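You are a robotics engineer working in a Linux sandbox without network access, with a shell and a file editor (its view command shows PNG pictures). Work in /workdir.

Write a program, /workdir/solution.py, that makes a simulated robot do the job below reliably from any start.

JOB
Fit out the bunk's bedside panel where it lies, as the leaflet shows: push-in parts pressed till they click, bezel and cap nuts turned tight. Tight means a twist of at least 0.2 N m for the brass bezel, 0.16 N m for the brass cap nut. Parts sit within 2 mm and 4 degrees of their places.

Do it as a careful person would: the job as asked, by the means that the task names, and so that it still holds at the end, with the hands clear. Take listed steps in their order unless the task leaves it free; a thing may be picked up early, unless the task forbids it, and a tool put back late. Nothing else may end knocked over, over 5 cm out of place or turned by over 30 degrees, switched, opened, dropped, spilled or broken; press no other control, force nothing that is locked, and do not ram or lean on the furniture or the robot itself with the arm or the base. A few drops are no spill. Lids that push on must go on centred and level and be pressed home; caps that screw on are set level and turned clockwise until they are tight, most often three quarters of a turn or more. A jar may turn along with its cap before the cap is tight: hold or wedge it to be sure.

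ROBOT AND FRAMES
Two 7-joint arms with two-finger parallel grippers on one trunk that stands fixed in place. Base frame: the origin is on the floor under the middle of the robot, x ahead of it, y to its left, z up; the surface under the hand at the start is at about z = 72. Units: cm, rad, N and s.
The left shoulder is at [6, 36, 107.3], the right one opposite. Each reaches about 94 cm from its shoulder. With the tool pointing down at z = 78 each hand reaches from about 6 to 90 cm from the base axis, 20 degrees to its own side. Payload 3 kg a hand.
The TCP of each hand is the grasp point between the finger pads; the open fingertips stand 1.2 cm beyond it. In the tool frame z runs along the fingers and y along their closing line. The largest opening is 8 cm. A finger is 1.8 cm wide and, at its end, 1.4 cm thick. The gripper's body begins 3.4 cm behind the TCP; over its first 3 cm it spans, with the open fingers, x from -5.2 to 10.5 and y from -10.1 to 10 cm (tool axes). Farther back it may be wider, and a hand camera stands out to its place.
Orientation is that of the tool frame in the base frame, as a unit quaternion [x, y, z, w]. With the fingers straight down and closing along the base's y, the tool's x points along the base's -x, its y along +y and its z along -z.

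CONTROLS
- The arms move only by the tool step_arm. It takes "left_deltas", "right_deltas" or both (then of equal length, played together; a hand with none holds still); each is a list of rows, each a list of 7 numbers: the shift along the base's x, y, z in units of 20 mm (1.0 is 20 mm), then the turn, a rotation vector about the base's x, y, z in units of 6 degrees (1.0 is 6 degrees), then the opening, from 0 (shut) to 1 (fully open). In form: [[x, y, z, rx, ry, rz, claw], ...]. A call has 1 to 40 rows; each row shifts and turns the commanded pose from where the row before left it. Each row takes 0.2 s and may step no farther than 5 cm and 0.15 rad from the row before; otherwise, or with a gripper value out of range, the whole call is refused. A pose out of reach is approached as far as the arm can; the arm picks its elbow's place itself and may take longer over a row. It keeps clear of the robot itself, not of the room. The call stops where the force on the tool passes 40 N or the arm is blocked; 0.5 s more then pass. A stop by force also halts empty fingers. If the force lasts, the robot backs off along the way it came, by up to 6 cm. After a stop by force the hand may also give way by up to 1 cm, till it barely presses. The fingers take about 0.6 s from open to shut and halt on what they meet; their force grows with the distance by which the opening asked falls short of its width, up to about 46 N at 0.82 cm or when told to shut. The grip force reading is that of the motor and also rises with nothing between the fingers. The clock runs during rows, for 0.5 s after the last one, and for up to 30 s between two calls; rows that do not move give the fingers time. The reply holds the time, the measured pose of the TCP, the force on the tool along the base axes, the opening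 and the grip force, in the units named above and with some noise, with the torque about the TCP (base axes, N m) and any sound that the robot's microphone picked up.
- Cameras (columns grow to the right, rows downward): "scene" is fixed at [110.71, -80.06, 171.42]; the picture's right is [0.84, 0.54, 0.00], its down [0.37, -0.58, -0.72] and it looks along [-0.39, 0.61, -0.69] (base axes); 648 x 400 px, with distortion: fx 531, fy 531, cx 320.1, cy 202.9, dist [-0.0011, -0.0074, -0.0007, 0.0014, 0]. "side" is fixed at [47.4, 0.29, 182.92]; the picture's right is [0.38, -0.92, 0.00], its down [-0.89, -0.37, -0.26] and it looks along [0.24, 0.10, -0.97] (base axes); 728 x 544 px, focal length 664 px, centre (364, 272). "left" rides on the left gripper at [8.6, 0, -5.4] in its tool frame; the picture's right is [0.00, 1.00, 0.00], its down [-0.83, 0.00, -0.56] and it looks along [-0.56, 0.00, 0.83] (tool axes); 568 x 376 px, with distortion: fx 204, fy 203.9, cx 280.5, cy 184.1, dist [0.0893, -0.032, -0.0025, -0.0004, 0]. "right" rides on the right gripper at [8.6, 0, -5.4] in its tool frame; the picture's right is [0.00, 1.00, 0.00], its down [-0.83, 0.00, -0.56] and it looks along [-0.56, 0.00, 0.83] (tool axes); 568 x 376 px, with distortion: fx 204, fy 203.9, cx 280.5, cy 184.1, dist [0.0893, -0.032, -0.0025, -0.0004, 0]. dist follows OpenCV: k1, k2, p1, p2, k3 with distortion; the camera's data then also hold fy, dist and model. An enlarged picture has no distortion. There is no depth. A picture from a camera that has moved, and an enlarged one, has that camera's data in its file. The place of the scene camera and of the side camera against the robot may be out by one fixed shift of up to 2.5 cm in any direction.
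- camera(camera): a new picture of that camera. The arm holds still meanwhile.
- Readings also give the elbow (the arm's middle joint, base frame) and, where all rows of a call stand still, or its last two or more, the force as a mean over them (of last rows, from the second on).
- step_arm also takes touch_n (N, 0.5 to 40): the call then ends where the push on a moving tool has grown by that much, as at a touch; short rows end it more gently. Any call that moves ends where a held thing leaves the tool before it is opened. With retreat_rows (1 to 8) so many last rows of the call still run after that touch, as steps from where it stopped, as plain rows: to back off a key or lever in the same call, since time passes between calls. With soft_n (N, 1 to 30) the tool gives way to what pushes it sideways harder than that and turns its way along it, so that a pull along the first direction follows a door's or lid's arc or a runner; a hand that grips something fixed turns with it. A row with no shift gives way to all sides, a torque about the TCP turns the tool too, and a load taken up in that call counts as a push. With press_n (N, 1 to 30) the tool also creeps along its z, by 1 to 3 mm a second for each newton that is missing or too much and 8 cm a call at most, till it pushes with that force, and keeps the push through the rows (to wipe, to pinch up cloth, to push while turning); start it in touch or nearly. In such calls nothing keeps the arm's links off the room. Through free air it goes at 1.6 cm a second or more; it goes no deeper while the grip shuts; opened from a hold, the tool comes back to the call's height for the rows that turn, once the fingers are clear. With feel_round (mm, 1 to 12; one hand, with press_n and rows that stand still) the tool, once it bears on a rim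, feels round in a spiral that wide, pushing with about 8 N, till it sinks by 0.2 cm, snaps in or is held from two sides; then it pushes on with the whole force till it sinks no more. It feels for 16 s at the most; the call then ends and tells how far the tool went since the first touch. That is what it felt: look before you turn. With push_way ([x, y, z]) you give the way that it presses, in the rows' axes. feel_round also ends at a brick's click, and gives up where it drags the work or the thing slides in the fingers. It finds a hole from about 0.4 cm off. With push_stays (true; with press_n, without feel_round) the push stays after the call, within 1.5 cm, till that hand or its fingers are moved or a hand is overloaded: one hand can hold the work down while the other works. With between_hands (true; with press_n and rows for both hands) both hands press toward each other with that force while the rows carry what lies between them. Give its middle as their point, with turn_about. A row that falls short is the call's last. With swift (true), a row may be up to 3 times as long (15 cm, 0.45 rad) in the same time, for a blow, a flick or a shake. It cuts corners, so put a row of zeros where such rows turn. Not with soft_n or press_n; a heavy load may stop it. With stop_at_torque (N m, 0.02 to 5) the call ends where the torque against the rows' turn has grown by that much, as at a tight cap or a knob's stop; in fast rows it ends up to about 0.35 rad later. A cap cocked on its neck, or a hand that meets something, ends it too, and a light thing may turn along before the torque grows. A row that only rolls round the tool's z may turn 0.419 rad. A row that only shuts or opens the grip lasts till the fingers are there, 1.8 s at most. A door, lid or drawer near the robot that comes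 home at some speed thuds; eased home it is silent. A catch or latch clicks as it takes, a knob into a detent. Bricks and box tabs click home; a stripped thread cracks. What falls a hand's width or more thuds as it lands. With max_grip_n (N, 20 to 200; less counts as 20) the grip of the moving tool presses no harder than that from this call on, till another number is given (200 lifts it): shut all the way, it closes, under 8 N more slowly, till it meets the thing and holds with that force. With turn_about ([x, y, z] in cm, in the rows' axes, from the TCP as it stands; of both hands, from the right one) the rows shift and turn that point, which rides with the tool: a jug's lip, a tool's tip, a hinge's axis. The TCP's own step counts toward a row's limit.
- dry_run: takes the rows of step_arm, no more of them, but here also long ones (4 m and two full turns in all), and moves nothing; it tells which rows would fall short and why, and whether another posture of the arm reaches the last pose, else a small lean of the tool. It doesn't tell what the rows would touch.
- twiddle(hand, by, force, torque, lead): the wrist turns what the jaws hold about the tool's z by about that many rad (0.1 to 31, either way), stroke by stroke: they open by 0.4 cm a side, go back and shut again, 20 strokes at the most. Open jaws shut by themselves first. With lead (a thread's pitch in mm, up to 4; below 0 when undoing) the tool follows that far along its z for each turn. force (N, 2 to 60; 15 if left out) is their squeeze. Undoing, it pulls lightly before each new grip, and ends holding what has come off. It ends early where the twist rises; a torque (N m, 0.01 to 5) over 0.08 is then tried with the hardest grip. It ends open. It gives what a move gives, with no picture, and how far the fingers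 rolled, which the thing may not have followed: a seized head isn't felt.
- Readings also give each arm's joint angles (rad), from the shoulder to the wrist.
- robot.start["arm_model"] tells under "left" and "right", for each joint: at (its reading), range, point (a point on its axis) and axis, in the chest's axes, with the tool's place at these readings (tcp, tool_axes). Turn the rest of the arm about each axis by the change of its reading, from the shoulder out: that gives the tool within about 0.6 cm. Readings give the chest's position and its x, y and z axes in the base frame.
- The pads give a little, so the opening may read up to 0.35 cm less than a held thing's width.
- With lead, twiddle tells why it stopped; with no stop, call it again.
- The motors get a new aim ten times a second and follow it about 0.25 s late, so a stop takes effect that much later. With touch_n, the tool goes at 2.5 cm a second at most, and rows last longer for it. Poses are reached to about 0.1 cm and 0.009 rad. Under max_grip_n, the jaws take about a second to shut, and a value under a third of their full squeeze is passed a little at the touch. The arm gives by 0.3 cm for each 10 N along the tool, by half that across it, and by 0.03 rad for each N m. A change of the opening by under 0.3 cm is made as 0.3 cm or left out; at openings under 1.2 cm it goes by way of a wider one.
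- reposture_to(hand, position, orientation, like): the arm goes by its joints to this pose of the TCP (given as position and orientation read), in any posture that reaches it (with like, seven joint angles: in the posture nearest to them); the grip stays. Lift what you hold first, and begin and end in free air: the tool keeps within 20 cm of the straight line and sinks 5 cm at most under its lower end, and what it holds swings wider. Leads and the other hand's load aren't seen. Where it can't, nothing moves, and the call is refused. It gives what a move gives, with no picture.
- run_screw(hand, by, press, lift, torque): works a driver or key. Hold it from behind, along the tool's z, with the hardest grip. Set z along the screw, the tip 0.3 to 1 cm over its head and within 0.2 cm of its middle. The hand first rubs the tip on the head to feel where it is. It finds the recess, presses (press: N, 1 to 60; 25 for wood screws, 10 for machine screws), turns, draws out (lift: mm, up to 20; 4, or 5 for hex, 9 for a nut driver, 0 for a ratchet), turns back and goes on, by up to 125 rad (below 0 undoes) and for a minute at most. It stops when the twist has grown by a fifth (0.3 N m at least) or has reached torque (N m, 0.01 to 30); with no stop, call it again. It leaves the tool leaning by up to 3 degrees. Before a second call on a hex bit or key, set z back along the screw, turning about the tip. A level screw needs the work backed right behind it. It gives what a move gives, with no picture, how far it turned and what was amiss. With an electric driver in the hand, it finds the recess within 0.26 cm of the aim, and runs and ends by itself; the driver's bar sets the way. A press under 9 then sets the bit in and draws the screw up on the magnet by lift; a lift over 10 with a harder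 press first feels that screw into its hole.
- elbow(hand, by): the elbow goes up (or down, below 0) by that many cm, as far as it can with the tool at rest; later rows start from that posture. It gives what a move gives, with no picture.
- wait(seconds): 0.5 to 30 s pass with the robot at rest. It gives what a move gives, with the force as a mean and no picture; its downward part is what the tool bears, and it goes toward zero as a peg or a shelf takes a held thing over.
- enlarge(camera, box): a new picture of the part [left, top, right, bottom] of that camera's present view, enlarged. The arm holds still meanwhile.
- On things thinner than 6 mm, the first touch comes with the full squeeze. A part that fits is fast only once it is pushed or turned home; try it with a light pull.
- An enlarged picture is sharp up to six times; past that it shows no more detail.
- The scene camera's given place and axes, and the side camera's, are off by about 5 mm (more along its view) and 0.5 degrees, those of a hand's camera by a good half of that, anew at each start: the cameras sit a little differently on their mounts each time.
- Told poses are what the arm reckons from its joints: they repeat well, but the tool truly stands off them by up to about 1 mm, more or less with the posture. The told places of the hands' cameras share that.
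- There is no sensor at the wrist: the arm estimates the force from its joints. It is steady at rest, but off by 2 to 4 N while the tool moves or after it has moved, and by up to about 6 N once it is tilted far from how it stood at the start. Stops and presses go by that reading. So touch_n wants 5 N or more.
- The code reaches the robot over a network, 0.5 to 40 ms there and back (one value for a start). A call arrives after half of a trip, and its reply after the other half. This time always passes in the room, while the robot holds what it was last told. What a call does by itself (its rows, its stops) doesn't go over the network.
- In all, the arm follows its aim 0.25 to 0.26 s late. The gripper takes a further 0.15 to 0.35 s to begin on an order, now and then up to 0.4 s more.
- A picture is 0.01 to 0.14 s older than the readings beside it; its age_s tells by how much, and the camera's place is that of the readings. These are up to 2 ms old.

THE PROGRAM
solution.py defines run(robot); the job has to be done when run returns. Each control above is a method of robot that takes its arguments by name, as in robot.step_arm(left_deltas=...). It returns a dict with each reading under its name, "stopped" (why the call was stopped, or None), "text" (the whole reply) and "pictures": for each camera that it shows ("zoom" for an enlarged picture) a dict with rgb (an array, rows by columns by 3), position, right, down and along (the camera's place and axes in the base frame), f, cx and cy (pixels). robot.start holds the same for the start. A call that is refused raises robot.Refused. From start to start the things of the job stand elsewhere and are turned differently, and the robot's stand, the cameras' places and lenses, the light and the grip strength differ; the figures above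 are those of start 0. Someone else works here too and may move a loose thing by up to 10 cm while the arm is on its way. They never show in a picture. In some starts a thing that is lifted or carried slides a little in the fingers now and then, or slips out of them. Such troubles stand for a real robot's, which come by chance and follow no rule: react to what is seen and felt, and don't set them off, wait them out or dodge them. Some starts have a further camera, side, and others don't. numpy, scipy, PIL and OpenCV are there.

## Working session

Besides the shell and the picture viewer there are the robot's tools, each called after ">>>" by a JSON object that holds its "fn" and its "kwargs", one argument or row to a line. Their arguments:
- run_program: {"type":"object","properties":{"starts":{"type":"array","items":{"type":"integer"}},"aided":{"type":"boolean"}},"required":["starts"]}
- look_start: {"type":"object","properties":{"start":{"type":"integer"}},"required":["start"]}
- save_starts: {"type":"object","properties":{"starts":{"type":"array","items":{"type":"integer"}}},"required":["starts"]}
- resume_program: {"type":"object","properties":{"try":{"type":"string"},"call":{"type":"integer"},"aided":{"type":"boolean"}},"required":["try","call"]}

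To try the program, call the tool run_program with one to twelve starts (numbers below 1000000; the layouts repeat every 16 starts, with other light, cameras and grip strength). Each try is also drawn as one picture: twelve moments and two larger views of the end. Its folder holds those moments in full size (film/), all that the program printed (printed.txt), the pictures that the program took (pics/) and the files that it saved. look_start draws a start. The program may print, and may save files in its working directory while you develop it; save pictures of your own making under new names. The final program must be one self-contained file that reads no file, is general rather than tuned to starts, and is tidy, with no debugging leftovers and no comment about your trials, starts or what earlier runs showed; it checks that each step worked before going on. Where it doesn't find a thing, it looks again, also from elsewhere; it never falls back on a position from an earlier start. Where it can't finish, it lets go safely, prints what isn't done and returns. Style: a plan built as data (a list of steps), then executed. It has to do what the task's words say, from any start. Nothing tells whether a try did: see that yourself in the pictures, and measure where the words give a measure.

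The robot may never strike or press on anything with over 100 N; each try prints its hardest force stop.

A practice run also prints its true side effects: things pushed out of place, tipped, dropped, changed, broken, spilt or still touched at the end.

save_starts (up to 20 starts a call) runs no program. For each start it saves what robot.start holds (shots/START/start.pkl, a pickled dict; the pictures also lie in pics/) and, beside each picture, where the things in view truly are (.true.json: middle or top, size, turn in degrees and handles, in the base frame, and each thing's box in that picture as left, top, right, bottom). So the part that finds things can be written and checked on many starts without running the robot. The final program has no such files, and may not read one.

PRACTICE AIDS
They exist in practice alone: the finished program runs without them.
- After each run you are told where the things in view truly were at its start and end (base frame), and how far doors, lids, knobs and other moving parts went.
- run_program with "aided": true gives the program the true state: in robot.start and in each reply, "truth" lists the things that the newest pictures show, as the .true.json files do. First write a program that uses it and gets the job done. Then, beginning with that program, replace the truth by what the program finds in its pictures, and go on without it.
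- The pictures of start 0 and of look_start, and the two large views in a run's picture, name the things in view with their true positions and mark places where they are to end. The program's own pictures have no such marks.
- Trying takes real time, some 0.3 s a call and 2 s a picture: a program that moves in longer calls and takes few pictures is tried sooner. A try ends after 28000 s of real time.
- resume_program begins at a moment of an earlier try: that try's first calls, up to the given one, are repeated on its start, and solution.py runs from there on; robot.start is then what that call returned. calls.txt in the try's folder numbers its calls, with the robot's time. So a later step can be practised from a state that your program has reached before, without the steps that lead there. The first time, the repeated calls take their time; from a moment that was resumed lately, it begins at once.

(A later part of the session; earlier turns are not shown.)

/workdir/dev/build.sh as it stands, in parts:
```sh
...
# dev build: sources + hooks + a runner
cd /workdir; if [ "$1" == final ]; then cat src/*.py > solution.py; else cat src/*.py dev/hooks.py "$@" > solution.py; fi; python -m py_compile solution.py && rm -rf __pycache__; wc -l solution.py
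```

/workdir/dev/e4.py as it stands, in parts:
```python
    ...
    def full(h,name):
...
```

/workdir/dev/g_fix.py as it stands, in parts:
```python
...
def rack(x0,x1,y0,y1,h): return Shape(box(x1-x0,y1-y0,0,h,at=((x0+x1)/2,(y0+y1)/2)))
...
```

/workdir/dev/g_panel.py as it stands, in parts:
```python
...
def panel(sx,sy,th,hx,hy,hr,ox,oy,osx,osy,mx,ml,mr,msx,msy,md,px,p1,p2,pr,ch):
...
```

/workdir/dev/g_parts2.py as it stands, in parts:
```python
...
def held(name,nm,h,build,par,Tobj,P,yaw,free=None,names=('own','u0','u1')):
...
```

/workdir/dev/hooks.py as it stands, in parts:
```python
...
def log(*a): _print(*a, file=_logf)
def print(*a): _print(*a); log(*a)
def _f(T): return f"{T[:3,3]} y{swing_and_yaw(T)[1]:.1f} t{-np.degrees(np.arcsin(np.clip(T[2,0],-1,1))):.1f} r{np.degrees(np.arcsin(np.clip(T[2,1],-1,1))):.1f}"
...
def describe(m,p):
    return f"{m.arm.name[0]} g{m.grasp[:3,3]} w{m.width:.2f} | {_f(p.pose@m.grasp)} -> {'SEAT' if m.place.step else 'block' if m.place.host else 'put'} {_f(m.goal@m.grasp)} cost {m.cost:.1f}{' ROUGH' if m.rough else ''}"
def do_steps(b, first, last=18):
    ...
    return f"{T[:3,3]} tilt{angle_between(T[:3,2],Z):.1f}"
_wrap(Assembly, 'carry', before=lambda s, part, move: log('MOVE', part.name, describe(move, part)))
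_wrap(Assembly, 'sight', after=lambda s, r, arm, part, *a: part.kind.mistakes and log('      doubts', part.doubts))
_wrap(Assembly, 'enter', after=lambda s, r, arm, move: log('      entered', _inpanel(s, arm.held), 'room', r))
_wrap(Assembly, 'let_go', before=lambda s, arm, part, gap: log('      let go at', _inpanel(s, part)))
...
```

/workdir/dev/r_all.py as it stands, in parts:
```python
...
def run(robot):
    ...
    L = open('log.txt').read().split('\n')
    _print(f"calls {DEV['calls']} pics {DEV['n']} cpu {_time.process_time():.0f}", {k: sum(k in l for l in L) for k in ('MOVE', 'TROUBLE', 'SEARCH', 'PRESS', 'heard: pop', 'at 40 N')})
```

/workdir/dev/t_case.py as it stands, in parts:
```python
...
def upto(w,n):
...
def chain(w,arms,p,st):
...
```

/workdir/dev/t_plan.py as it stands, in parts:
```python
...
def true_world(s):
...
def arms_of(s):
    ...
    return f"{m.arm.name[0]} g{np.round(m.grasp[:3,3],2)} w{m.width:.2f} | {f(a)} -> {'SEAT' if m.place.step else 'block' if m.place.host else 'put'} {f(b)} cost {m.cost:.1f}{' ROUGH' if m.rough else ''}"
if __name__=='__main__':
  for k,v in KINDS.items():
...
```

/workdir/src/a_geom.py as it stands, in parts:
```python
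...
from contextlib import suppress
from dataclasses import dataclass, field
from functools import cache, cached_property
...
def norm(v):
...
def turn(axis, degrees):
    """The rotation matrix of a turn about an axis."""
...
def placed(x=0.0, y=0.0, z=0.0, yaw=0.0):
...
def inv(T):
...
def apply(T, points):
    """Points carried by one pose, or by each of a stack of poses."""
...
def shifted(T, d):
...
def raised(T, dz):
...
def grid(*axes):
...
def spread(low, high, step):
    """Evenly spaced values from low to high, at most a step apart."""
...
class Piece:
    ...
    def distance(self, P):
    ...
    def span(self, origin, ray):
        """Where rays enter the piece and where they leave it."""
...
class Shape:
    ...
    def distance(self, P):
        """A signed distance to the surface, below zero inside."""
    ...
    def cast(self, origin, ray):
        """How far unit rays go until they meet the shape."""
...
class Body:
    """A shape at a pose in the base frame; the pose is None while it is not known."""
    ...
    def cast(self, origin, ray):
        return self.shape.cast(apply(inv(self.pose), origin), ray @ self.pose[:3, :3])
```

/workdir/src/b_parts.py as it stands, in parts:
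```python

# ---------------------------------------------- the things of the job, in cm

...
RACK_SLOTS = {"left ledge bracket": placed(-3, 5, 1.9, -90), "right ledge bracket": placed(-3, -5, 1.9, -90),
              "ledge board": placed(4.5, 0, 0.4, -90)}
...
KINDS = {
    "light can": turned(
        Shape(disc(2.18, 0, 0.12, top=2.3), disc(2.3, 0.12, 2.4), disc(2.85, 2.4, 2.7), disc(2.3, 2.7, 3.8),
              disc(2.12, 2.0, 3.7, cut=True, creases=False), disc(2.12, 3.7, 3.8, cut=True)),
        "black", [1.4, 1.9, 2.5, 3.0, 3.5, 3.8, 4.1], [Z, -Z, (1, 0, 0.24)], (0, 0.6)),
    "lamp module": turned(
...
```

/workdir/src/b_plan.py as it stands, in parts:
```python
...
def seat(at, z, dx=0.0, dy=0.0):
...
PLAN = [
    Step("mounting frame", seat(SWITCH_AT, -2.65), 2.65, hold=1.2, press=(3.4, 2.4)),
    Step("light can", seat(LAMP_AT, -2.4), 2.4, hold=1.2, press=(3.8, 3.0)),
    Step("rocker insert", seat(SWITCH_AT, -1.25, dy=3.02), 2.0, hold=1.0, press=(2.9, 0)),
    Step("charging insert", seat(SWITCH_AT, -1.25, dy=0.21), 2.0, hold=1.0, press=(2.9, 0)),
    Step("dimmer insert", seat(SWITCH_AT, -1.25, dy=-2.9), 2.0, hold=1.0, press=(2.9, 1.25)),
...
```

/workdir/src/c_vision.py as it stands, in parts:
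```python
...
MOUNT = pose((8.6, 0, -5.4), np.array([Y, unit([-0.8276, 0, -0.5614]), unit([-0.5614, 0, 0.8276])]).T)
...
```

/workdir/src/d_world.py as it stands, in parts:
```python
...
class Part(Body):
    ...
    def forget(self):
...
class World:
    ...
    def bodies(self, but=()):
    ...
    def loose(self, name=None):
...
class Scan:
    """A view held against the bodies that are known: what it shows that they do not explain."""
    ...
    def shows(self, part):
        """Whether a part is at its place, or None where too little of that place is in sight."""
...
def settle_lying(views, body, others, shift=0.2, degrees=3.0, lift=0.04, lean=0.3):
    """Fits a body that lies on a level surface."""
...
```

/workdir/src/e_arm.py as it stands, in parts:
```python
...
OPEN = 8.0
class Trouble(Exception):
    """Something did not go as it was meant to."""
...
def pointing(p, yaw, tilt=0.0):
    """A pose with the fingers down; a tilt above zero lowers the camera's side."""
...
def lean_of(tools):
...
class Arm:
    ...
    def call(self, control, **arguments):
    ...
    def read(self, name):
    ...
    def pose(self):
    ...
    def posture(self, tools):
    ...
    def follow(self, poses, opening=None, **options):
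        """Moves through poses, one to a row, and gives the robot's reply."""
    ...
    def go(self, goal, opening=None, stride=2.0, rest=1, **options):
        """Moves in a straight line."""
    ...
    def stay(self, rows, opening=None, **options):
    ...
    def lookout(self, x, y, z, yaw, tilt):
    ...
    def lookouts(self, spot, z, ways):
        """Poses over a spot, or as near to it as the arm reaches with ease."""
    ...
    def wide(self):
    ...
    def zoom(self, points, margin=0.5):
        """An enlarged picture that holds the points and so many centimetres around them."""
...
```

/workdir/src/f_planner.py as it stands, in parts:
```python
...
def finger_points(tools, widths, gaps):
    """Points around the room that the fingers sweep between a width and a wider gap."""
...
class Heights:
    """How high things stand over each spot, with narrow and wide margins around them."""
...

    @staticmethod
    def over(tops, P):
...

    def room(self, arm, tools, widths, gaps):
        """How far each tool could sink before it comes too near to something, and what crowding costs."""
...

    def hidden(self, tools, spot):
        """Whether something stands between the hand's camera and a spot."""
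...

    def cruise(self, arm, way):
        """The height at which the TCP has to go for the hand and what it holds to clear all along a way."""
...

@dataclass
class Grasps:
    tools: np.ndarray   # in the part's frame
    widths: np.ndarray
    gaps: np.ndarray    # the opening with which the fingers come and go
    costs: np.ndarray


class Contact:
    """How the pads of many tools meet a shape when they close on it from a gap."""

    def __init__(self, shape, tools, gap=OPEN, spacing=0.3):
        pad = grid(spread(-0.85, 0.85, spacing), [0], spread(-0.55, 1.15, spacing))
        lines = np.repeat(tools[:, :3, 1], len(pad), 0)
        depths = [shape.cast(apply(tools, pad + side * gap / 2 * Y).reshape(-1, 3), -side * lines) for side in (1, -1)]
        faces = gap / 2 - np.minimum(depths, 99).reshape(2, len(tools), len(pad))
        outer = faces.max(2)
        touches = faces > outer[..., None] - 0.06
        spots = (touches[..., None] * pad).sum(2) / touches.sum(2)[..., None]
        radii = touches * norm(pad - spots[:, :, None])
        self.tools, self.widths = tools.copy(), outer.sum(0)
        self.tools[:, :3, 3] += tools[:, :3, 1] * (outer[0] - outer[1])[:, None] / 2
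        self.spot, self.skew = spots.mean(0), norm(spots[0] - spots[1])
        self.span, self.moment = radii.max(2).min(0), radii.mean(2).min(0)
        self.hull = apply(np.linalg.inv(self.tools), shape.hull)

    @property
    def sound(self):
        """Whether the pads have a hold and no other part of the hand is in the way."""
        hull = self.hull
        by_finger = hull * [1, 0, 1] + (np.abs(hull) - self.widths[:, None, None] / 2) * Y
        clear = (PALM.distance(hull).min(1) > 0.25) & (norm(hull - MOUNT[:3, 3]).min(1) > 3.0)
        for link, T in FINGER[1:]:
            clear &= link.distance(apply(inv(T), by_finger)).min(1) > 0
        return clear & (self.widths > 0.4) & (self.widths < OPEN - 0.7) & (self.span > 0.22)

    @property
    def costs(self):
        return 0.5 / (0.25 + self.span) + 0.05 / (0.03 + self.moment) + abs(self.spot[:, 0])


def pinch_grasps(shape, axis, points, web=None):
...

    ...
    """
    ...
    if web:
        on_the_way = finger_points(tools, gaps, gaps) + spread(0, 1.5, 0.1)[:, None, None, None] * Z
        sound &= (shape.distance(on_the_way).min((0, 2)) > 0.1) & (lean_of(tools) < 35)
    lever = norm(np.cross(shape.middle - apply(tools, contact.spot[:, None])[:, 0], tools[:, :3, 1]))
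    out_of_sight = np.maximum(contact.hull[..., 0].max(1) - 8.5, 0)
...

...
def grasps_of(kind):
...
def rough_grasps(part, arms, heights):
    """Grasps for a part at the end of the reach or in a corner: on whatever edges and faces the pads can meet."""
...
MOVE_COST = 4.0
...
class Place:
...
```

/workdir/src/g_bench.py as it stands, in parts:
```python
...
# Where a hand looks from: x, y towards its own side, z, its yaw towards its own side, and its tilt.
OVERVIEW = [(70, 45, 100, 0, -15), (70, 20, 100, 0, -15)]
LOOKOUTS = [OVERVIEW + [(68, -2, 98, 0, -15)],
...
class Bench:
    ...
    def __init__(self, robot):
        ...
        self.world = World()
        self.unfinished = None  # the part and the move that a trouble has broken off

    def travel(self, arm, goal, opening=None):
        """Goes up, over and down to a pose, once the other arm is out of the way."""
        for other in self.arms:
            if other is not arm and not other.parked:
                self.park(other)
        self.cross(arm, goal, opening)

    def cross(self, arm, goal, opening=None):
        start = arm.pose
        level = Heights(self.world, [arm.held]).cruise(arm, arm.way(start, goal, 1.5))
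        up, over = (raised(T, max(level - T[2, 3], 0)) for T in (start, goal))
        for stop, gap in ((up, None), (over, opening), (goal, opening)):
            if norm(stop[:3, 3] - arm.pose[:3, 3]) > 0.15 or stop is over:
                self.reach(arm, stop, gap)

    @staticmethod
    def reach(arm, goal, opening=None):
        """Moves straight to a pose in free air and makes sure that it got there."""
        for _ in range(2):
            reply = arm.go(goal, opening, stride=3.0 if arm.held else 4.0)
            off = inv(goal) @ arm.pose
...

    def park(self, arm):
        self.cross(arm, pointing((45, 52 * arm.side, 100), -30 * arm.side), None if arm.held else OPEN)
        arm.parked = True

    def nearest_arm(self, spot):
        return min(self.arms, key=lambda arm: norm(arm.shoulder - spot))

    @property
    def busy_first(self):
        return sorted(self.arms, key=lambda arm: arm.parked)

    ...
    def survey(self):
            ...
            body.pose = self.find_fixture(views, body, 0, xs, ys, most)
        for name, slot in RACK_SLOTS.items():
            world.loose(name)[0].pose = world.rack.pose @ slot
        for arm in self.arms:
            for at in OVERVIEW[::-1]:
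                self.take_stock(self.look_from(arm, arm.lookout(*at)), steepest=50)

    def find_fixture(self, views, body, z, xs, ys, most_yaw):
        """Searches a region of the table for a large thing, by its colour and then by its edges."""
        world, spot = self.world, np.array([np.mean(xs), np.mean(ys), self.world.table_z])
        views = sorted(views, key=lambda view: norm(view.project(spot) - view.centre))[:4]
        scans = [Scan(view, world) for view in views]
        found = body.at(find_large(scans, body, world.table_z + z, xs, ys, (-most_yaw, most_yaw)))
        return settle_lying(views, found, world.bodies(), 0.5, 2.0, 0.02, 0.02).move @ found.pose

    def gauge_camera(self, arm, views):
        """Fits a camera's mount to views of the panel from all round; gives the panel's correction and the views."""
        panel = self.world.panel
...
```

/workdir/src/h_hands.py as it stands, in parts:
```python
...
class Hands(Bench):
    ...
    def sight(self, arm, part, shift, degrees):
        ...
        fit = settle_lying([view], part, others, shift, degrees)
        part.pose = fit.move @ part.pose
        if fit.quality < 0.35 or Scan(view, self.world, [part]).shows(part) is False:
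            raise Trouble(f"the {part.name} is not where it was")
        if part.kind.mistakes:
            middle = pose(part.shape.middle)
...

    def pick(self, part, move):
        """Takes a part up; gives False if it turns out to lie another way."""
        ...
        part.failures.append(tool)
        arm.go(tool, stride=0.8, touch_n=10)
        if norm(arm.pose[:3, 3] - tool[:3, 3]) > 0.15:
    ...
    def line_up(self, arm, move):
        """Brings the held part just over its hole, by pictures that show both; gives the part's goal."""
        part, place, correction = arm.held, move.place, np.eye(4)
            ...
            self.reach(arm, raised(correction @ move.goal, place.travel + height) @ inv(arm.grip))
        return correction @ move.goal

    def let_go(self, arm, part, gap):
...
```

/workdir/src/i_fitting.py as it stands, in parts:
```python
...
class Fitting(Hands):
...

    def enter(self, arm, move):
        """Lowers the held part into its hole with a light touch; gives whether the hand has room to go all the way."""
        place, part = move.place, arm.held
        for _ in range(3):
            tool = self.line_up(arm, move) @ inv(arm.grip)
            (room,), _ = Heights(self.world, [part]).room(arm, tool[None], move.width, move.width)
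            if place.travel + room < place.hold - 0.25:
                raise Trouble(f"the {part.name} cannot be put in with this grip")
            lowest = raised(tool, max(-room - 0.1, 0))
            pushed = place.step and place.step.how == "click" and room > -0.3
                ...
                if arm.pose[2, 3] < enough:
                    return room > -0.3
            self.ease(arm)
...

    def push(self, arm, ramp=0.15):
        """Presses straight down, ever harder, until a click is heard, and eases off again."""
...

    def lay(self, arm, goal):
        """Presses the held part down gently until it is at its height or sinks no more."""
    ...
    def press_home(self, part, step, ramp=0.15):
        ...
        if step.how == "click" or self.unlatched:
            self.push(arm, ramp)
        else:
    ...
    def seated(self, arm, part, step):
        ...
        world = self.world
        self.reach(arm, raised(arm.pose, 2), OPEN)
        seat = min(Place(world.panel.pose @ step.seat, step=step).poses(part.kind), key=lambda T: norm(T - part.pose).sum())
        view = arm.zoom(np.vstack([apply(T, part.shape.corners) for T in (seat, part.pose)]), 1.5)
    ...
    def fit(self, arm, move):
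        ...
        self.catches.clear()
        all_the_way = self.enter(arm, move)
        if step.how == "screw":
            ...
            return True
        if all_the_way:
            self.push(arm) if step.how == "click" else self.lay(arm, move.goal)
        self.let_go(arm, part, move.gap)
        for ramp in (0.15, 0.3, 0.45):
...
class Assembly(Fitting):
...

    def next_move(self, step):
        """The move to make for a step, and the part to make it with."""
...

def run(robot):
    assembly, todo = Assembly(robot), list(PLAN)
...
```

```bash
cd /workdir/dev; python - <<'E'
from t_case import *
for name in ('switch cover','mounting frame'):
    k=KINDS[name]; shape=k.shape; axis,points,web=k.pinches[-1]
    tools = np.array([pose(p, np.array([np.cross(y, z), y, z]).T) for p in points for y in (axis,) for z in (turn(axis, a) @ np.roll(axis, 1) for a in range(0, 360, 15))])
    tools=tools[(lean_of(tools)<35)&(tools[:,1,2]>-0.01)]
    c=Contact(shape,tools,2.0,0.15); gaps=c.widths+web
    way=finger_points(c.tools, gaps, gaps) + spread(0, 1.5, 0.1)[:, None, None, None] * Z
    d=shape.distance(way).min((0,2))
    for i in range(len(tools)): print(name[:6],c.tools[i][:3,3],f'lean{lean_of(tools[i]):.0f} w{c.widths[i]:.2f} skew{c.skew[i]:.2f} span{c.span[i]:.2f} sound{c.sound[i]} d{d[i]:.2f}')
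E
```

```text
switch [ 4.987 -0.3    1.45 ] lean0 w1.62 skew0.35 span0.85 soundTrue d0.02
switch [ 4.987 -0.3    1.45 ] lean15 w1.62 skew0.32 span0.90 soundTrue d0.00
switch [ 4.987 -0.3    1.45 ] lean30 w1.62 skew0.30 span1.05 soundTrue d0.01
switch [ 4.987 -0.3    1.7  ] lean0 w1.62 skew0.21 span0.85 soundTrue d0.01
switch [ 4.987 -0.3    1.7  ] lean15 w1.62 skew0.21 span0.90 soundTrue d0.00
switch [ 4.987 -0.3    1.7  ] lean30 w1.62 skew0.22 span1.03 soundTrue d0.01
switch [ 4.987 -0.15   1.45 ] lean0 w1.62 skew0.35 span0.85 soundTrue d0.02
switch [ 4.987 -0.15   1.45 ] lean15 w1.62 skew0.32 span0.90 soundTrue d0.00
switch [ 4.987 -0.15   1.45 ] lean30 w1.62 skew0.30 span1.05 soundTrue d0.01
switch [ 4.987 -0.15   1.7  ] lean0 w1.62 skew0.21 span0.85 soundTrue d0.01
switch [ 4.987 -0.15   1.7  ] lean15 w1.62 skew0.21 span0.90 soundTrue d0.00
switch [ 4.987 -0.15   1.7  ] lean30 w1.62 skew0.22 span1.03 soundTrue d0.01
switch [4.987 0.    1.45 ] lean0 w1.62 skew0.35 span0.85 soundTrue d0.02
switch [4.987 0.    1.45 ] lean15 w1.62 skew0.32 span0.90 soundTrue d0.00
switch [4.987 0.    1.45 ] lean30 w1.62 skew0.30 span1.05 soundTrue d-0.10
switch [4.987 0.    1.7  ] lean0 w1.62 skew0.21 span0.85 soundTrue d0.01
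switch [4.987 0.    1.7  ] lean15 w1.62 skew0.21 span0.90 soundTrue d0.00
switch [4.987 0.    1.7  ] lean30 w1.62 skew0.20 span0.94 soundTrue d-0.06
switch [4.987 0.15  1.45 ] lean0 w1.62 skew0.35 span0.85 soundTrue d0.02
switch [4.987 0.15  1.45 ] lean15 w1.62 skew0.32 span0.90 soundTrue d-0.05
switch [4.987 0.15  1.45 ] lean30 w1.62 skew0.29 span0.98 soundTrue d-0.11
switch [4.987 0.15  1.7  ] lean0 w1.62 skew0.21 span0.85 soundTrue d0.01
switch [4.987 0.15  1.7  ] lean15 w1.62 skew0.21 span0.90 soundTrue d-0.05
switch [4.987 0.15  1.7  ] lean30 w1.62 skew0.19 span0.88 soundTrue d-0.06
switch [4.987 0.3   1.45 ] lean0 w1.62 skew0.35 span0.85 soundTrue d0.02
switch [4.987 0.3   1.45 ] lean15 w1.62 skew0.32 span0.90 soundTrue d-0.13
switch [4.987 0.3   1.45 ] lean30 w1.62 skew0.31 span0.90 soundTrue d-0.11
switch [4.987 0.3   1.7  ] lean0 w1.62 skew0.21 span0.85 soundTrue d0.01
switch [4.987 0.3   1.7  ] lean15 w1.62 skew0.20 span0.85 soundTrue d-0.10
switch [4.987 0.3   1.7  ] lean30 w1.62 skew0.19 span0.81 soundTrue d-0.06
mounti [ 4.707 -0.3    3.6  ] lean0 w1.18 skew0.14 span0.90 soundTrue d-0.00
mounti [ 4.707 -0.3    3.6  ] lean15 w1.18 skew0.13 span1.04 soundTrue d0.01
mounti [ 4.707 -0.3    3.6  ] lean30 w1.18 skew0.13 span1.08 soundTrue d0.01
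mounti [ 4.707 -0.3    3.9  ] lean0 w1.18 skew0.00 span0.90 soundTrue d-0.00
mounti [ 4.707 -0.3    3.9  ] lean15 w1.18 skew0.03 span0.98 soundTrue d0.01
mounti [ 4.707 -0.3    3.9  ] lean30 w1.18 skew0.04 span1.12 soundTrue d0.01
mounti [ 4.707 -0.15   3.6  ] lean0 w1.18 skew0.14 span0.90 soundTrue d-0.00
mounti [ 4.707 -0.15   3.6  ] lean15 w1.18 skew0.13 span1.04 soundTrue d0.01
mounti [ 4.707 -0.15   3.6  ] lean30 w1.18 skew0.13 span1.08 soundTrue d-0.01
mounti [ 4.707 -0.15   3.9  ] lean0 w1.18 skew0.00 span0.90 soundTrue d-0.00
mounti [ 4.707 -0.15   3.9  ] lean15 w1.18 skew0.03 span0.98 soundTrue d0.01
mounti [ 4.707 -0.15   3.9  ] lean30 w1.18 skew0.04 span1.12 soundTrue d-0.01
mounti [4.707 0.    3.6  ] lean0 w1.18 skew0.14 span0.90 soundTrue d-0.00
mounti [4.707 0.    3.6  ] lean15 w1.18 skew0.13 span1.04 soundTrue d0.01
mounti [4.707 0.    3.6  ] lean30 w1.18 skew0.14 span1.05 soundTrue d-0.16
mounti [4.707 0.    3.9  ] lean0 w1.18 skew0.00 span0.90 soundTrue d-0.00
mounti [4.707 0.    3.9  ] lean15 w1.18 skew0.03 span0.98 soundTrue d0.01
mounti [4.707 0.    3.9  ] lean30 w1.18 skew0.06 span1.03 soundTrue d-0.09
mounti [4.707 0.15  3.6  ] lean0 w1.18 skew0.14 span0.90 soundTrue d-0.00
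mounti [4.707 0.15  3.6  ] lean15 w1.18 skew0.13 span1.02 soundTrue d-0.11
mounti [4.707 0.15  3.6  ] lean30 w1.18 skew0.18 span0.99 soundTrue d-0.31
mounti [4.707 0.15  3.9  ] lean0 w1.18 skew0.00 span0.90 soundTrue d-0.00
mounti [4.707 0.15  3.9  ] lean15 w1.18 skew0.06 span0.98 soundTrue d-0.11
mounti [4.707 0.15  3.9  ] lean30 w1.18 skew0.11 span0.91 soundTrue d-0.09
mounti [4.707 0.3   3.6  ] lean0 w1.18 skew0.14 span0.90 soundTrue d-0.00
mounti [4.707 0.3   3.6  ] lean15 w1.18 skew0.18 span0.97 soundTrue d-0.26
mounti [4.707 0.3   3.6  ] lean30 w1.18 skew0.23 span0.95 soundTrue d-0.36
mounti [4.707 0.3   3.9  ] lean0 w1.18 skew0.00 span0.90 soundTrue d-0.00
mounti [4.707 0.3   3.9  ] lean15 w1.18 skew0.11 span0.90 soundTrue d-0.26
mounti [4.707 0.3   3.9  ] lean30 w1.18 skew0.14 span0.81 soundTrue d-0.09
```

```bash
cd /workdir; python - <<'E'
def sub(f,a,b,n=1):
    s=open('src/'+f).read(); assert s.count(a)>=1,(f,a); open('src/'+f,'w').write(s.replace(a,b) if n==0 else s.replace(a,b,n))
sub('f_planner.py',"""        on_the_way = finger_points(tools, gaps, gaps) + spread(0, 1.5, 0.1)[:, None, None, None] * Z
        sound &= (shape.distance(on_the_way).min((0, 2)) > 0.1) & (lean_of(tools) < 35)
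""","""        on_the_way = finger_points(tools, gaps, gaps) + grid([0], [-0.15, 0.15], spread(0, 1.5, 0.1))[:, None, None]
        sound &= (shape.distance(on_the_way).min((0, 2)) > -0.02) & (lean_of(tools) < 35)
""")
E
cd dev; python - <<'E'
from t_case import *
w=upto(true_world(15),6); arms=arms_of(15); p=w.parts[6]; P=Planner(w,arms,p,PLAN[6]); g=P.grasps
web=np.flatnonzero(g.widths<3)
T=p.pose@g.tools[web]
for i,t in zip(web,T):
    po=arms[1].posture(t); r=P.heights.room(arms[1],t[None],g.widths[i],g.gaps[i])
    if po.slack>-1: print(g.tools[i][:3,3],f'w{g.widths[i]:.2f}',f'lean{lean_of(t):.0f} z{t[:3,2]} slack{po.slack:.2f} roll{po.roll:.2f} cost{po.cost:.1f} room{r[0]}')
chain(w,arms,p,PLAN[6])
g=grasps_of(KINDS['mounting frame']); print(np.unique(np.round(g.widths,1),return_counts=True))
E
```

```text
[4.987 0.15  1.45 ] w1.62 lean15 z[ 0.251  0.063 -0.966] slack-0.33 roll0.67 costinf room[-0.042]
[4.987 0.15  1.45 ] w1.62 lean15 z[ 0.251  0.063 -0.966] slack-0.33 roll-2.47 costinf room[-0.042]
[4.987 0.15  1.7  ] w1.62 lean15 z[ 0.251  0.063 -0.966] slack-0.28 roll0.67 costinf room[0.208]
[4.987 0.15  1.7  ] w1.62 lean15 z[ 0.251  0.063 -0.966] slack-0.28 roll-2.47 costinf room[0.208]
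[4.987 0.3   1.45 ] w1.62 lean30 z[ 0.485  0.121 -0.866] slack2.67 roll0.56 cost0.8 room[-1.35]
[4.987 0.3   1.45 ] w1.62 lean15 z[ 0.251  0.063 -0.966] slack-0.19 roll0.67 costinf room[-0.042]
[4.987 0.3   1.45 ] w1.62 lean30 z[ 0.485  0.121 -0.866] slack2.67 roll-2.59 cost1.4 room[-0.139]
[4.987 0.3   1.45 ] w1.62 lean15 z[ 0.251  0.063 -0.966] slack-0.19 roll-2.47 costinf room[-0.042]
[4.987 0.3   1.7  ] w1.62 lean30 z[ 0.485  0.121 -0.866] slack2.74 roll0.56 cost0.8 room[-1.1]
[4.987 0.3   1.7  ] w1.62 lean15 z[ 0.251  0.063 -0.966] slack-0.13 roll0.67 costinf room[0.208]
[4.987 0.3   1.7  ] w1.62 lean30 z[ 0.485  0.121 -0.866] slack2.74 roll-2.59 cost1.4 room[0.111]
[4.987 0.3   1.7  ] w1.62 lean15 z[ 0.251  0.063 -0.966] slack-0.13 roll-2.47 costinf room[0.208]
  switch cover r g[4.99 0.3  1.7 ] w1.62 | [ 89.2 -23.5  73.7] yaw-166 tilt-30 slack2.74 -> put [65.5  1.7 76.9] yaw-90 tilt-30 slack11.96 cost 17.6 roll0 0.4s
  switch cover r g[0.   0.   1.55] w5.20 | [70.5  2.  76.7] yaw-0 tilt-0 slack5.14 -> SEAT [77.5 -7.5 76.7] yaw90 tilt-0 slack3.05 cost 5.7 roll0 0.0s
(array([1.2, 3.4, 3.5, 4.4]), array([ 28,  12,  75, 142]))
```

```bash
cd /workdir; cat > dev/ed.py <<'E'
def sub(f,a,b,n=1):
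    s=open('/workdir/src/'+f).read(); assert s.count(a)>=1,(f,a); open('/workdir/src/'+f,'w').write(s.replace(a,b) if n==0 else s.replace(a,b,n))
def span(f,a,b,new):
    """replace from the start of a up to the start of b (or the end)"""
    s=open('/workdir/src/'+f).read(); i=s.index(a); j=len(s) if b is None else s.index(b,i+1); open('/workdir/src/'+f,'w').write(s[:i]+new+s[j:])
E
cd dev; python - <<'E'
from ed import *
span('f_planner.py','@dataclass\nclass Move:',None,'''@dataclass
class Move:
    """A part is carried to a place, or, with no width between the fingers, dragged there under their tips."""
    part: Part
    arm: Arm
    grasp: np.ndarray   # the tool's pose in the part's frame
    width: float
    gap: float
    place: Place
    goal: np.ndarray    # the part's pose there
    cost: float
    rough: bool = True  # whether the part may turn as the fingers close
    start: np.ndarray = None  # the part's pose when it was taken up


def cheapest(moves):
    return min((move for move in moves if move and np.isfinite(move.cost)), key=lambda move: move.cost, default=None)


class Planner:
    """Finds the cheapest series of moves that brings a part to its seat, with room for what is coming."""

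    def __init__(self, world, arms, part, step, coming=(), gone=()):
        self.world, self.arms, self.part, self.kind = world, arms, part, part.kind
        self.grasps, self.heights = grasps_of(part.kind), Heights(world, [part, *gone], coming)
        self.seat = Place(world.panel.pose @ step.seat, 0.0, world.panel, step.travel, step.hold, step)

    def rate(self, place, grasps, heights):
        """For each arm and grasp: what it costs to hold the part so at a place, and the tool's pose for that."""
        step, tools = place.step, place.poses(self.kind)[:, None] @ grasps.tools
        leans, rolls = lean_of(tools), abs(tools[..., 2, 1])
        most = 61 if step is None else 1 if step.how == "screw" else 46
        spare = place.travel - place.hold if step and step.how != "screw" else 0
        foot = place.pose[:3, 3] + place.travel * Z if place.host else apply(place.pose, self.kind.shape.middle)
        costs = np.full((len(self.arms), *leans.shape), np.inf)
        for a, arm in enumerate(self.arms):
            k, g = np.nonzero((leans < most) & (rolls < (0.2 if place.host else 0.55)))
            strain = arm.posture(tools[k, g]).cost
            k, g, strain = (values[np.isfinite(strain)] for values in (k, g, strain))
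            if len(k):
                room, crowding = heights.room(arm, tools[k, g], grasps.widths[g], grasps.gaps[g])
                blind = heights.hidden(pose((place.travel + 2) * Z) @ tools[k, g], foot + 0.3 * Z)
                overhead = norm((apply(tools[k, g], MOUNT[:3, 3]) - foot)[:, :2]) < 3
                sight = np.array([leans[k, g], rolls[k, g], np.maximum(-tools[k, g, 2, 0], 0), blind, overhead]).T @ (
                    (0.17, 8, 4, 3, 0) if step else (0.015, 8, 0.5, 1.5, 4 * bool(place.host)))
                short = (room < 0) * (1 - 0.5 * room)
                turning = (8 * norm(grasps.tools[g, :2, 3]) + 2 * strain) * bool(step and step.how == "screw")
                costs[a, k, g] = np.where(room < -spare, np.inf, strain + crowding + sight + short + turning)
        return costs.min(1), tools[costs.argmin(1), np.arange(len(grasps.tools))]

    def stations(self, rests):
        """The places where the part can be put down to be gripped anew."""
        kind, heights, places = self.kind, self.heights, []
        for rest, spot in itertools.product(rests, SPOTS):
            hull = apply(rest, kind.shape.hull)
            feet, on_end = hull[hull[:, 2] < 0.06], abs(rest[2, 2]) > 0.9
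            steady = np.ptp(feet[:, :2], axis=0).max() > 0.4 * hull[:, 2].max()
            for yaw in [] if not steady else [0] if kind.round and on_end else range(0, 360, 30):
                T = self.world.panel.pose @ placed(*spot, yaw)
                borne = (np.abs(heights.over(heights.exact, apply(T, feet))) < 0.1).mean() > 0.95
                if borne and heights.over(heights.roomy, apply(T, hull)).min() > -0.05 and self.on_table(apply(T, hull)):
                    places.append(Place(T @ rest, 1.5 * (kind.round and not on_end)))
        if self.part.name == "peg":
            block = self.world.block
            places += [Place(block.pose @ placed(0, y, 0.4), 0.0, block, 1.4, 1.2) for y in (-2.4, 2.4)]
        return places

    def on_table(self, points):
        return apply(inv(self.world.panel.pose), points)[:, 0].min() > -18.5

    def routes(self, rests):
        """Places to go to, each with the least cost of the moves that are still needed from there."""
        places = [self.seat, *self.stations(rests)]
        holds = np.array([self.rate(place, self.grasps, self.heights)[0] for place in places])
        costs, onward = [place.cost for place in places], np.r_[0, np.full(len(places) - 1, np.inf)]
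        for _ in range(4):
            ends = (holds + (onward + costs)[:, None, None]).min(0) + self.grasps.costs + MOVE_COST
            onward[1:] = (holds[1:] + ends).min((1, 2))
        return [(cost, place) for cost, place in zip(onward + costs, places) if np.isfinite(cost)]

    def grip_cost(self, shift=0.0):
        """What it costs to grip the part where it lies, or after a shift."""
        picks, _ = self.rate(Place(shifted(self.part.pose, shift)), self.grasps, self.heights)
        return (picks + self.grasps.costs).min()

    def best_move(self, routes, grasps, heights):
        part, best = self.part, None
        picks, pick_tools = self.rate(Place(part.pose), grasps, heights)
        for tool in part.failures:
            picks += 3.0 * (np.abs(pick_tools - tool).max((2, 3)) < 0.5)
        picks += grasps.costs + MOVE_COST
        for onward, place in sorted(routes, key=lambda route: route[0]):
            if onward + picks.min() >= (best.cost if best else np.inf):
                break
            holds, tools = self.rate(place, grasps, self.heights)
            a, g = np.unravel_index((picks + holds).argmin(), picks.shape)
            grasp = inv(part.pose) @ pick_tools[a, g]
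            best = cheapest([best, Move(part, self.arms[a], grasp, grasps.widths[g], grasps.gaps[g], place,
                                        tools[a, g] @ inv(grasp), picks[a, g] + holds[a, g] + onward,
                                        grasps is not self.grasps)])
        return best

    def plan(self, aside=False):
        """The move to make next, or None if the part cannot be brought to its seat."""
        kind, up, panel_z = self.kind, self.part.pose[2, :3], self.world.panel.pose[2, 3]
        heights = Heights(self.world, [self.part]) if aside else self.heights
        direct = None if aside else self.best_move([(0, self.seat)], self.grasps, heights)
        if direct and direct.cost < 9.5:
            return direct

        def as_it_lies(T):
            return T[2, :3] @ up > 0.9 or kind.round and abs(T[2, 2] - up[2]) < 0.2

        for rests in ([rest for rest in kind.rests if rest[2, 2] > 0.99 or as_it_lies(rest)], kind.rests):
            routes = self.routes(rests)
            if aside:
                routes = [(cost + 5 * (place.pose[2, 3] > panel_z - 0.1), place) for cost, place in routes
                          if not place.step]
            move = self.best_move(routes, self.grasps, heights)
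            if routes and (move is None or move.arm.posture(self.part.pose @ move.grasp).slack < 0.5):
                rough = rough_grasps(self.part, self.arms, heights)
                level = [(cost, place) for cost, place in routes if not place.host and as_it_lies(place.pose)]
                move = cheapest([move, self.best_move(level, rough, heights) if len(rough.tools) else None])
            if move:
                return move
        return None

    def drag(self):
        """A move that drags the part to where it can be gripped, or None."""
        part, heights, moves = self.part, self.heights, []
        hull = apply(part.pose, part.shape.hull)
        crown = hull[hull[:, 2] > hull[:, 2].max() - 0.1].mean(0)
        tools = np.array([pointing(crown, yaw, tilt) @ pose((-0.9 * np.sign(tilt), 0, -1.2))
                          for yaw in range(0, 360, 30) for tilt in range(-45, 46, 15)])
        for far, bearing in itertools.product((2, 3.5, 6, 9), range(0, 360, 20)):
            shift = turn(Z, bearing) @ (far, 0, 0)
            free = heights.over(heights.exact, hull + spread(0.1, 1, 0.1)[:, None, None] * shift).min() > -0.15
            grip = self.grip_cost(shift) if free and self.on_table(hull + shift) else np.inf
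            for arm in self.arms if np.isfinite(grip) else []:
                costs = grip + 0.2 * far + 0.02 * lean_of(tools) + 2 * MOVE_COST
                for way in (pose(t * shift) @ tools for t in (0, 0.5, 1)):
                    room, crowding = heights.room(arm, way, 0, 0)
                    costs += np.where(room > 0, (arm.posture(way).cost + crowding) / 3, np.inf)
                goal = shifted(part.pose, shift)
                moves.append(Move(part, arm, inv(part.pose) @ tools[costs.argmin()], 0, 0, Place(goal), goal, costs.min()))
        return cheapest(moves)

    def somewhere(self, move):
        """A move that puts the part down from the grip in which it is held."""
        grasp = inv(move.arm.grip)
        grasps = Grasps(grasp[None], np.array([move.width]), np.array([move.gap]), np.zeros(1))
        a, moves = self.arms.index(move.arm), []
        for place in self.stations(self.kind.rests):
            holds, tools = self.rate(place, grasps, self.heights)
            cost = holds[a, 0] + place.cost + 0.05 * norm(place.pose[:3, 3] - self.part.middle)
            if not place.host:
                moves.append(replace(move, grasp=grasp, place=place, goal=tools[a, 0] @ inv(grasp), cost=cost, rough=True))
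        return cheapest(moves) or replace(move, grasp=grasp, place=Place(move.start), goal=move.start, rough=True)
''')
sub('a_geom.py','from dataclasses import dataclass, field','from dataclasses import dataclass, field, replace')
sub('f_planner.py','''    def hidden(self, tools, spot):''','''    def clear_above(self, arm, tool, least):
        """The pose so far above another, or farther, at which the fingers have room at any opening."""
        gaps = spread(0, OPEN, 1)
        return raised(tool, max(least, 0.5 - self.room(arm, np.array([tool] * len(gaps)), gaps, gaps)[0].min()))

    def hidden(self, tools, spot):''')

# the bench
span('g_bench.py','    def travel(','    @staticmethod','''    def travel(self, arm, goal, opening=None):
        """Goes up, over and down to a pose, once the other arm is out of the way."""
        for other in self.arms:
            if not other.parked and (other is not arm or abs(arm.joints[2]) > 0.9):
                self.park(other)
        self.cross(arm, goal, opening)

    def cross(self, arm, goal, opening=None):
        start = arm.pose
        level = Heights(self.world, [arm.held]).cruise(arm, arm.way(start, goal, 1.5))
        up, over = (raised(T, max(level - T[2, 3], 0)) for T in (start, goal))
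        if up[2, 3] > start[2, 3] + 0.15:
            self.reach(arm, up)
        self.reach(arm, over, opening)
        if opening is not None and abs(arm.opening - opening) > 0.4:
            arm.stay(2, opening)
        if over[2, 3] > goal[2, 3] + 0.15:
            self.reach(arm, goal)

''')
span('g_bench.py','    def park(','    def nearest_arm','''    def park(self, arm):
        """Takes an arm out of the way, and brings its elbow back if that has strayed."""
        self.cross(arm, arm.lookout(*PARKED), None if arm.held else OPEN)
        if abs(arm.joints[2]) > 0.3 or arm.joints[1] < 0:
            with suppress(arm.robot.Refused):
                arm.call("reposture_to", hand=arm.name, position=arm.read("position").tolist(),
                         orientation=arm.read("orientation").tolist(), like=PARKED_JOINTS)
        arm.parked = True

''')
sub('g_bench.py','OVERVIEW = [','PARKED, PARKED_JOINTS = (56, 62, 98, -30, 0), [-0.48, 0.17, 0, 2.1, 0, 0.86, -1.0]\nOVERVIEW = [')
sub('e_arm.py','''    @property
    def opening(self):''','''    @property
    def joints(self):
        return self.read("joint angles")

    @property
    def opening(self):''')
sub('g_bench.py','''        for name, slot in RACK_SLOTS.items():
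            world.loose(name)[0].pose = world.rack.pose @ slot
        for arm in self.arms:
            for at in OVERVIEW[::-1]:
                self.take_stock(self.look_from(arm, arm.lookout(*at)), steepest=50)
''','''        for name, slot in RACK_SLOTS.items():
            world.loose(name)[0].pose = world.rack.pose @ slot
        for arm in self.arms:
            for at in OVERVIEW[::-1]:
                self.take_stock(self.look_from(arm, arm.lookout(*at)), steepest=50)
        self.gauge_fixture(world.block)

    def gauge_fixture(self, body):
        """Corrects the pose of a thing on the table by enlarged pictures from three sides."""
        arm, views = self.nearest_arm(body.middle), []
        for at in arm.lookouts(body.middle, body.pose[2, 3] + 14, CLOSE_LOOKS):
            self.travel(arm, at, OPEN)
            views.append(arm.zoom(apply(body.pose, body.shape.corners), 1.5))
        for shift, degrees in ((0.6, 5), (0.15, 1.5)):
            body.pose = settle_lying(views, body, self.world.bodies([body]), shift, degrees, 0.02, 0.02).move @ body.pose
''')

# the hands
span('h_hands.py','        part.pose = fit.move @ part.pose\n        if fit.quality < 0.35','        if part.kind.mistakes','''        if fit.length < 150:
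            return True
        part.pose = fit.move @ part.pose
        if fit.quality < 0.35 or Scan(view, self.world, [part]).shows(part) is False:
            raise Trouble(f"the {part.name} is not where it was")
''')
span('h_hands.py','    def pick(','        arm.go(tool, stride=0.8','''    def approach(self, move):
        """Brings the hand close over a part; gives the tool's pose to go to, or None if the part lies another way."""
        arm, part = move.arm, move.part
        self.travel(arm, Heights(self.world).clear_above(arm, part.pose @ move.grasp, 7), OPEN)
        if not self.sight(arm, part, 0.25, 3.0):
            return None
        tool = part.pose @ move.grasp
        above = min(depth_below(part, tool, move.gap), 4.5)
        self.reach(arm, raised(tool, arm.pose[2, 3] - tool[2, 3]), move.gap)
        self.reach(arm, raised(tool, above + 0.7))
        if not self.sight(arm, part, 0.08, 1.0):
            return None
        tool = part.pose @ move.grasp
        self.reach(arm, raised(tool, above + 0.3))
        return tool

    def drag(self, move):
        """Pulls a part along under the shut fingertips, and looks where it has got to."""
        arm, part = move.arm, move.part
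        if (tool := self.approach(move)) is not None:
            arm.go(raised(tool, -0.2), stride=0.3, touch_n=7)
            arm.stay(5, press_n=7, push_way=[0, 0, -1])
            arm.go(shifted(arm.pose, (move.goal - part.pose)[:3, 3] * [1, 1, 0]), stride=0.3, press_n=7, push_way=[0, 0, -1])
            part.pose = move.goal
            self.look_again(arm, part)

    def look_again(self, arm, part):
        """Draws the empty hand up from a part whose pose is in doubt, and looks for it."""
        self.reach(arm, Heights(self.world).clear_above(arm, arm.pose, 8))
        arm.stay(2, OPEN)
        part.forget()
        self.take_stock(arm.wide())

    def pick(self, move):
        """Takes a part up; gives False if it turns out to lie another way."""
        arm, part = move.arm, move.part
        if (tool := self.approach(move)) is None:
            return False
        part.failures.append(tool)
''')
sub('h_hands.py','''        """Brings the held part just over its hole, by pictures that show both; gives the part's goal."""''','''        """Brings the held part just over its hole, by pictures that show both; gives the tool's pose for its goal."""''')
sub('h_hands.py','        return correction @ move.goal\n','        return correction @ move.goal @ inv(arm.grip)\n')

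# fitting
span('i_fitting.py','    def enter(','            (room,), _ =','''    def enter(self, arm, move):
        """Lowers the held part into its hole with a light touch.

        Gives the tool's pose with the part at its goal, and whether the hand has room to go that far.
        """
        place, part = move.place, arm.held
        for _ in range(3):
            tool = self.line_up(arm, move)
''')
sub('i_fitting.py','                    return room > -0.3','                    return tool, room > -0.3')
span('i_fitting.py','    def push(','    def lay(','''    def push(self, arm, home, twist=0.0, ramp=0.15):
        """Presses straight down, ever harder, until a click is heard, and eases off again.

        The arm yields sideways under the load, which wedges a tall part, so it works round the line through home.
        """
        def rock(force, radius):
            p, R = np.r_[home[:2, 3], arm.pose[2, 3]], home[:3, :3]
            circle = [pose(p + turn(Z, a) @ (radius, 0, 0), turn(Z, twist * np.sin(np.radians(a))) @ R)
                      for a in range(0, 720, 45)]
            arm.follow([pose(p, R)] * 3 + circle + [pose(p, R)] * 2, press_n=force, **FIRMLY)

        for attempt in (lambda: arm.stay(9, press_n=20, **FIRMLY), lambda: rock(25, 0.1), lambda: rock(30, 0.25),
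                        lambda: arm.go(raised(arm.pose, -3 * ramp), stride=ramp, rest=3)):
            if not self.clicked:
                attempt()
        self.ease(arm)

''')
sub('i_fitting.py','            self.push(arm, ramp)','            self.push(arm, tool, ramp=ramp)')
sub('i_fitting.py','        self.reach(arm, raised(arm.pose, 2), OPEN)\n','        self.reach(arm, Heights(world).clear_above(arm, arm.pose, 2))\n        arm.stay(2, OPEN)\n')
sub('i_fitting.py','        all_the_way = self.enter(arm, move)','        home, all_the_way = self.enter(arm, move)')
sub('i_fitting.py','''        if all_the_way:
            self.push(arm) if step.how == "click" else self.lay(arm, move.goal)
''','''        if all_the_way and step.how == "click":
            self.push(arm, home, 8.0 * part.kind.round)
        elif all_the_way:
            self.lay(arm, move.goal)
''')
span('i_fitting.py','    def next_move(','def run(','''    def coming(self, steps):
        """The parts of some steps as they will sit."""
        return [Body(step.part, KINDS[step.part].shape, "", self.world.panel.pose @ step.seat) for step in steps]

    def aside(self, part, steps):
        """A move that takes the part of a later step to a place where it can wait."""
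        n = [step.part for step in steps].index(part.name)
        return Planner(self.world, self.arms, part, steps[n], self.coming(steps[:n])).plan(aside=True)

    def make_room(self, steps):
        """A move that frees the part of a later step where the first step would shut it in."""
        world, coming = self.world, self.coming(steps[:1])
        for part in world.loose():
            if part.pose is not None and part.name != steps[0].part and apart(part, coming[0]) < 13:
                if np.isinf(Planner(world, self.arms, part, steps[0], coming).grip_cost()):
                    if move := self.aside(part, steps) or Planner(world, self.arms, part, steps[0]).drag():
                        return move
        return None

    def unblock(self, part, steps):
        """A move that takes away a loose part which bars the way to another."""
        near = [other for other in self.world.loose() if other is not part and other.pose is not None]
        for other in sorted(near, key=lambda other: apart(part, other))[:3]:
            if Planner(self.world, self.arms, part, steps[0], gone=[other]).plan():
                return self.aside(other, steps)
        return None

    def next_move(self, steps):
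        """The move to make for the first of these steps."""
        planners = [Planner(self.world, self.arms, part, steps[0]) for part in self.find(steps[0].part)]
        for way in (Planner.plan, lambda planner: self.unblock(planner.part, steps), Planner.drag):
            if move := cheapest(map(way, planners)):
                return move
        for planner in planners:
            planner.part.forget()
        raise Trouble(f"there is no way to grip the {steps[0].part}")

    def carry(self, move):
        """Makes one move; gives whether its part is home after it."""
        arm, part = move.arm, move.part
        if not move.width:
            self.drag(move)
        elif not self.pick(move):
            return False
        elif move.place.step:
            part.step = move.place.step if self.fit(arm, move) else None
        elif move.place.host:
            self.enter(arm, move)
            self.lay(arm, move.goal)
            self.let_go(arm, part, move.gap)
            part.pose = move.goal
        else:
            self.put_down(arm, move)
        return part.fitted

    def recover(self, move):
        """Gets the hand free after a trouble: puts down what it still holds, or else looks for the part anew."""
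        arm = move.arm
        arm.stay(3)
        if arm.held and arm.gripping:
            self.reach(arm, raised(arm.pose, 2))
            self.put_down(arm, Planner(self.world, self.arms, move.part, PLAN[0]).somewhere(move))
        else:
            arm.held = None
            arm.stay(3, max(arm.asked, move.gap))
            self.look_again(arm, move.part)

    def complete(self, steps):
        """Does the first of these steps."""
        trouble = None
        for _ in range(16):
            try:
                if self.unfinished:
                    self.recover(self.unfinished)
                self.unfinished = None
                move = self.unfinished = self.make_room(steps) or self.next_move(steps)
                home, self.unfinished = self.carry(move), None
                if home:
                    return self.latch_again(move.part.middle)
            except Trouble as latest:
                if isinstance(latest, DeadEnd) or str(latest) == str(trouble) and not self.unfinished:
                    raise
                trouble = latest
        raise trouble or Trouble(f"the {steps[0].part} does not stay in its seat")

    def stand_back(self):
        """Puts down what is still held and takes both hands away."""
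        with suppress(Trouble):
            if self.unfinished:
                self.recover(self.unfinished)
        for arm in self.busy_first:
            with suppress(Trouble):
                self.park(arm)


''')
sub('a_geom.py','''# ---------------------------------------------- the things''' if False else '''        return self.shape.cast(apply(inv(self.pose), origin), ray @ self.pose[:3, :3])
''','''        return self.shape.cast(apply(inv(self.pose), origin), ray @ self.pose[:3, :3])


def apart(a, b):
    """How far two bodies are from each other, seen from above."""
    here, there = (apply(body.pose, body.shape.hull[::3])[:, :2] for body in (a, b))
    return norm(here[:, None] - there).min()
''')
sub('g_bench.py','self.unfinished = None  # the part and the move that a trouble has broken off','self.unfinished = None  # the move that a trouble has broken off')
E
cd /workdir; python - <<'E'
s=open('dev/hooks.py').read()
s=s.replace("before=lambda s, part, move: log('MOVE', part.name, describe(move, part))","before=lambda s, move: log('MOVE', move.part.name, describe(move, move.part))")
s=s.replace("'room', r))","'room', r[1], 'home', _f(r[0])))")
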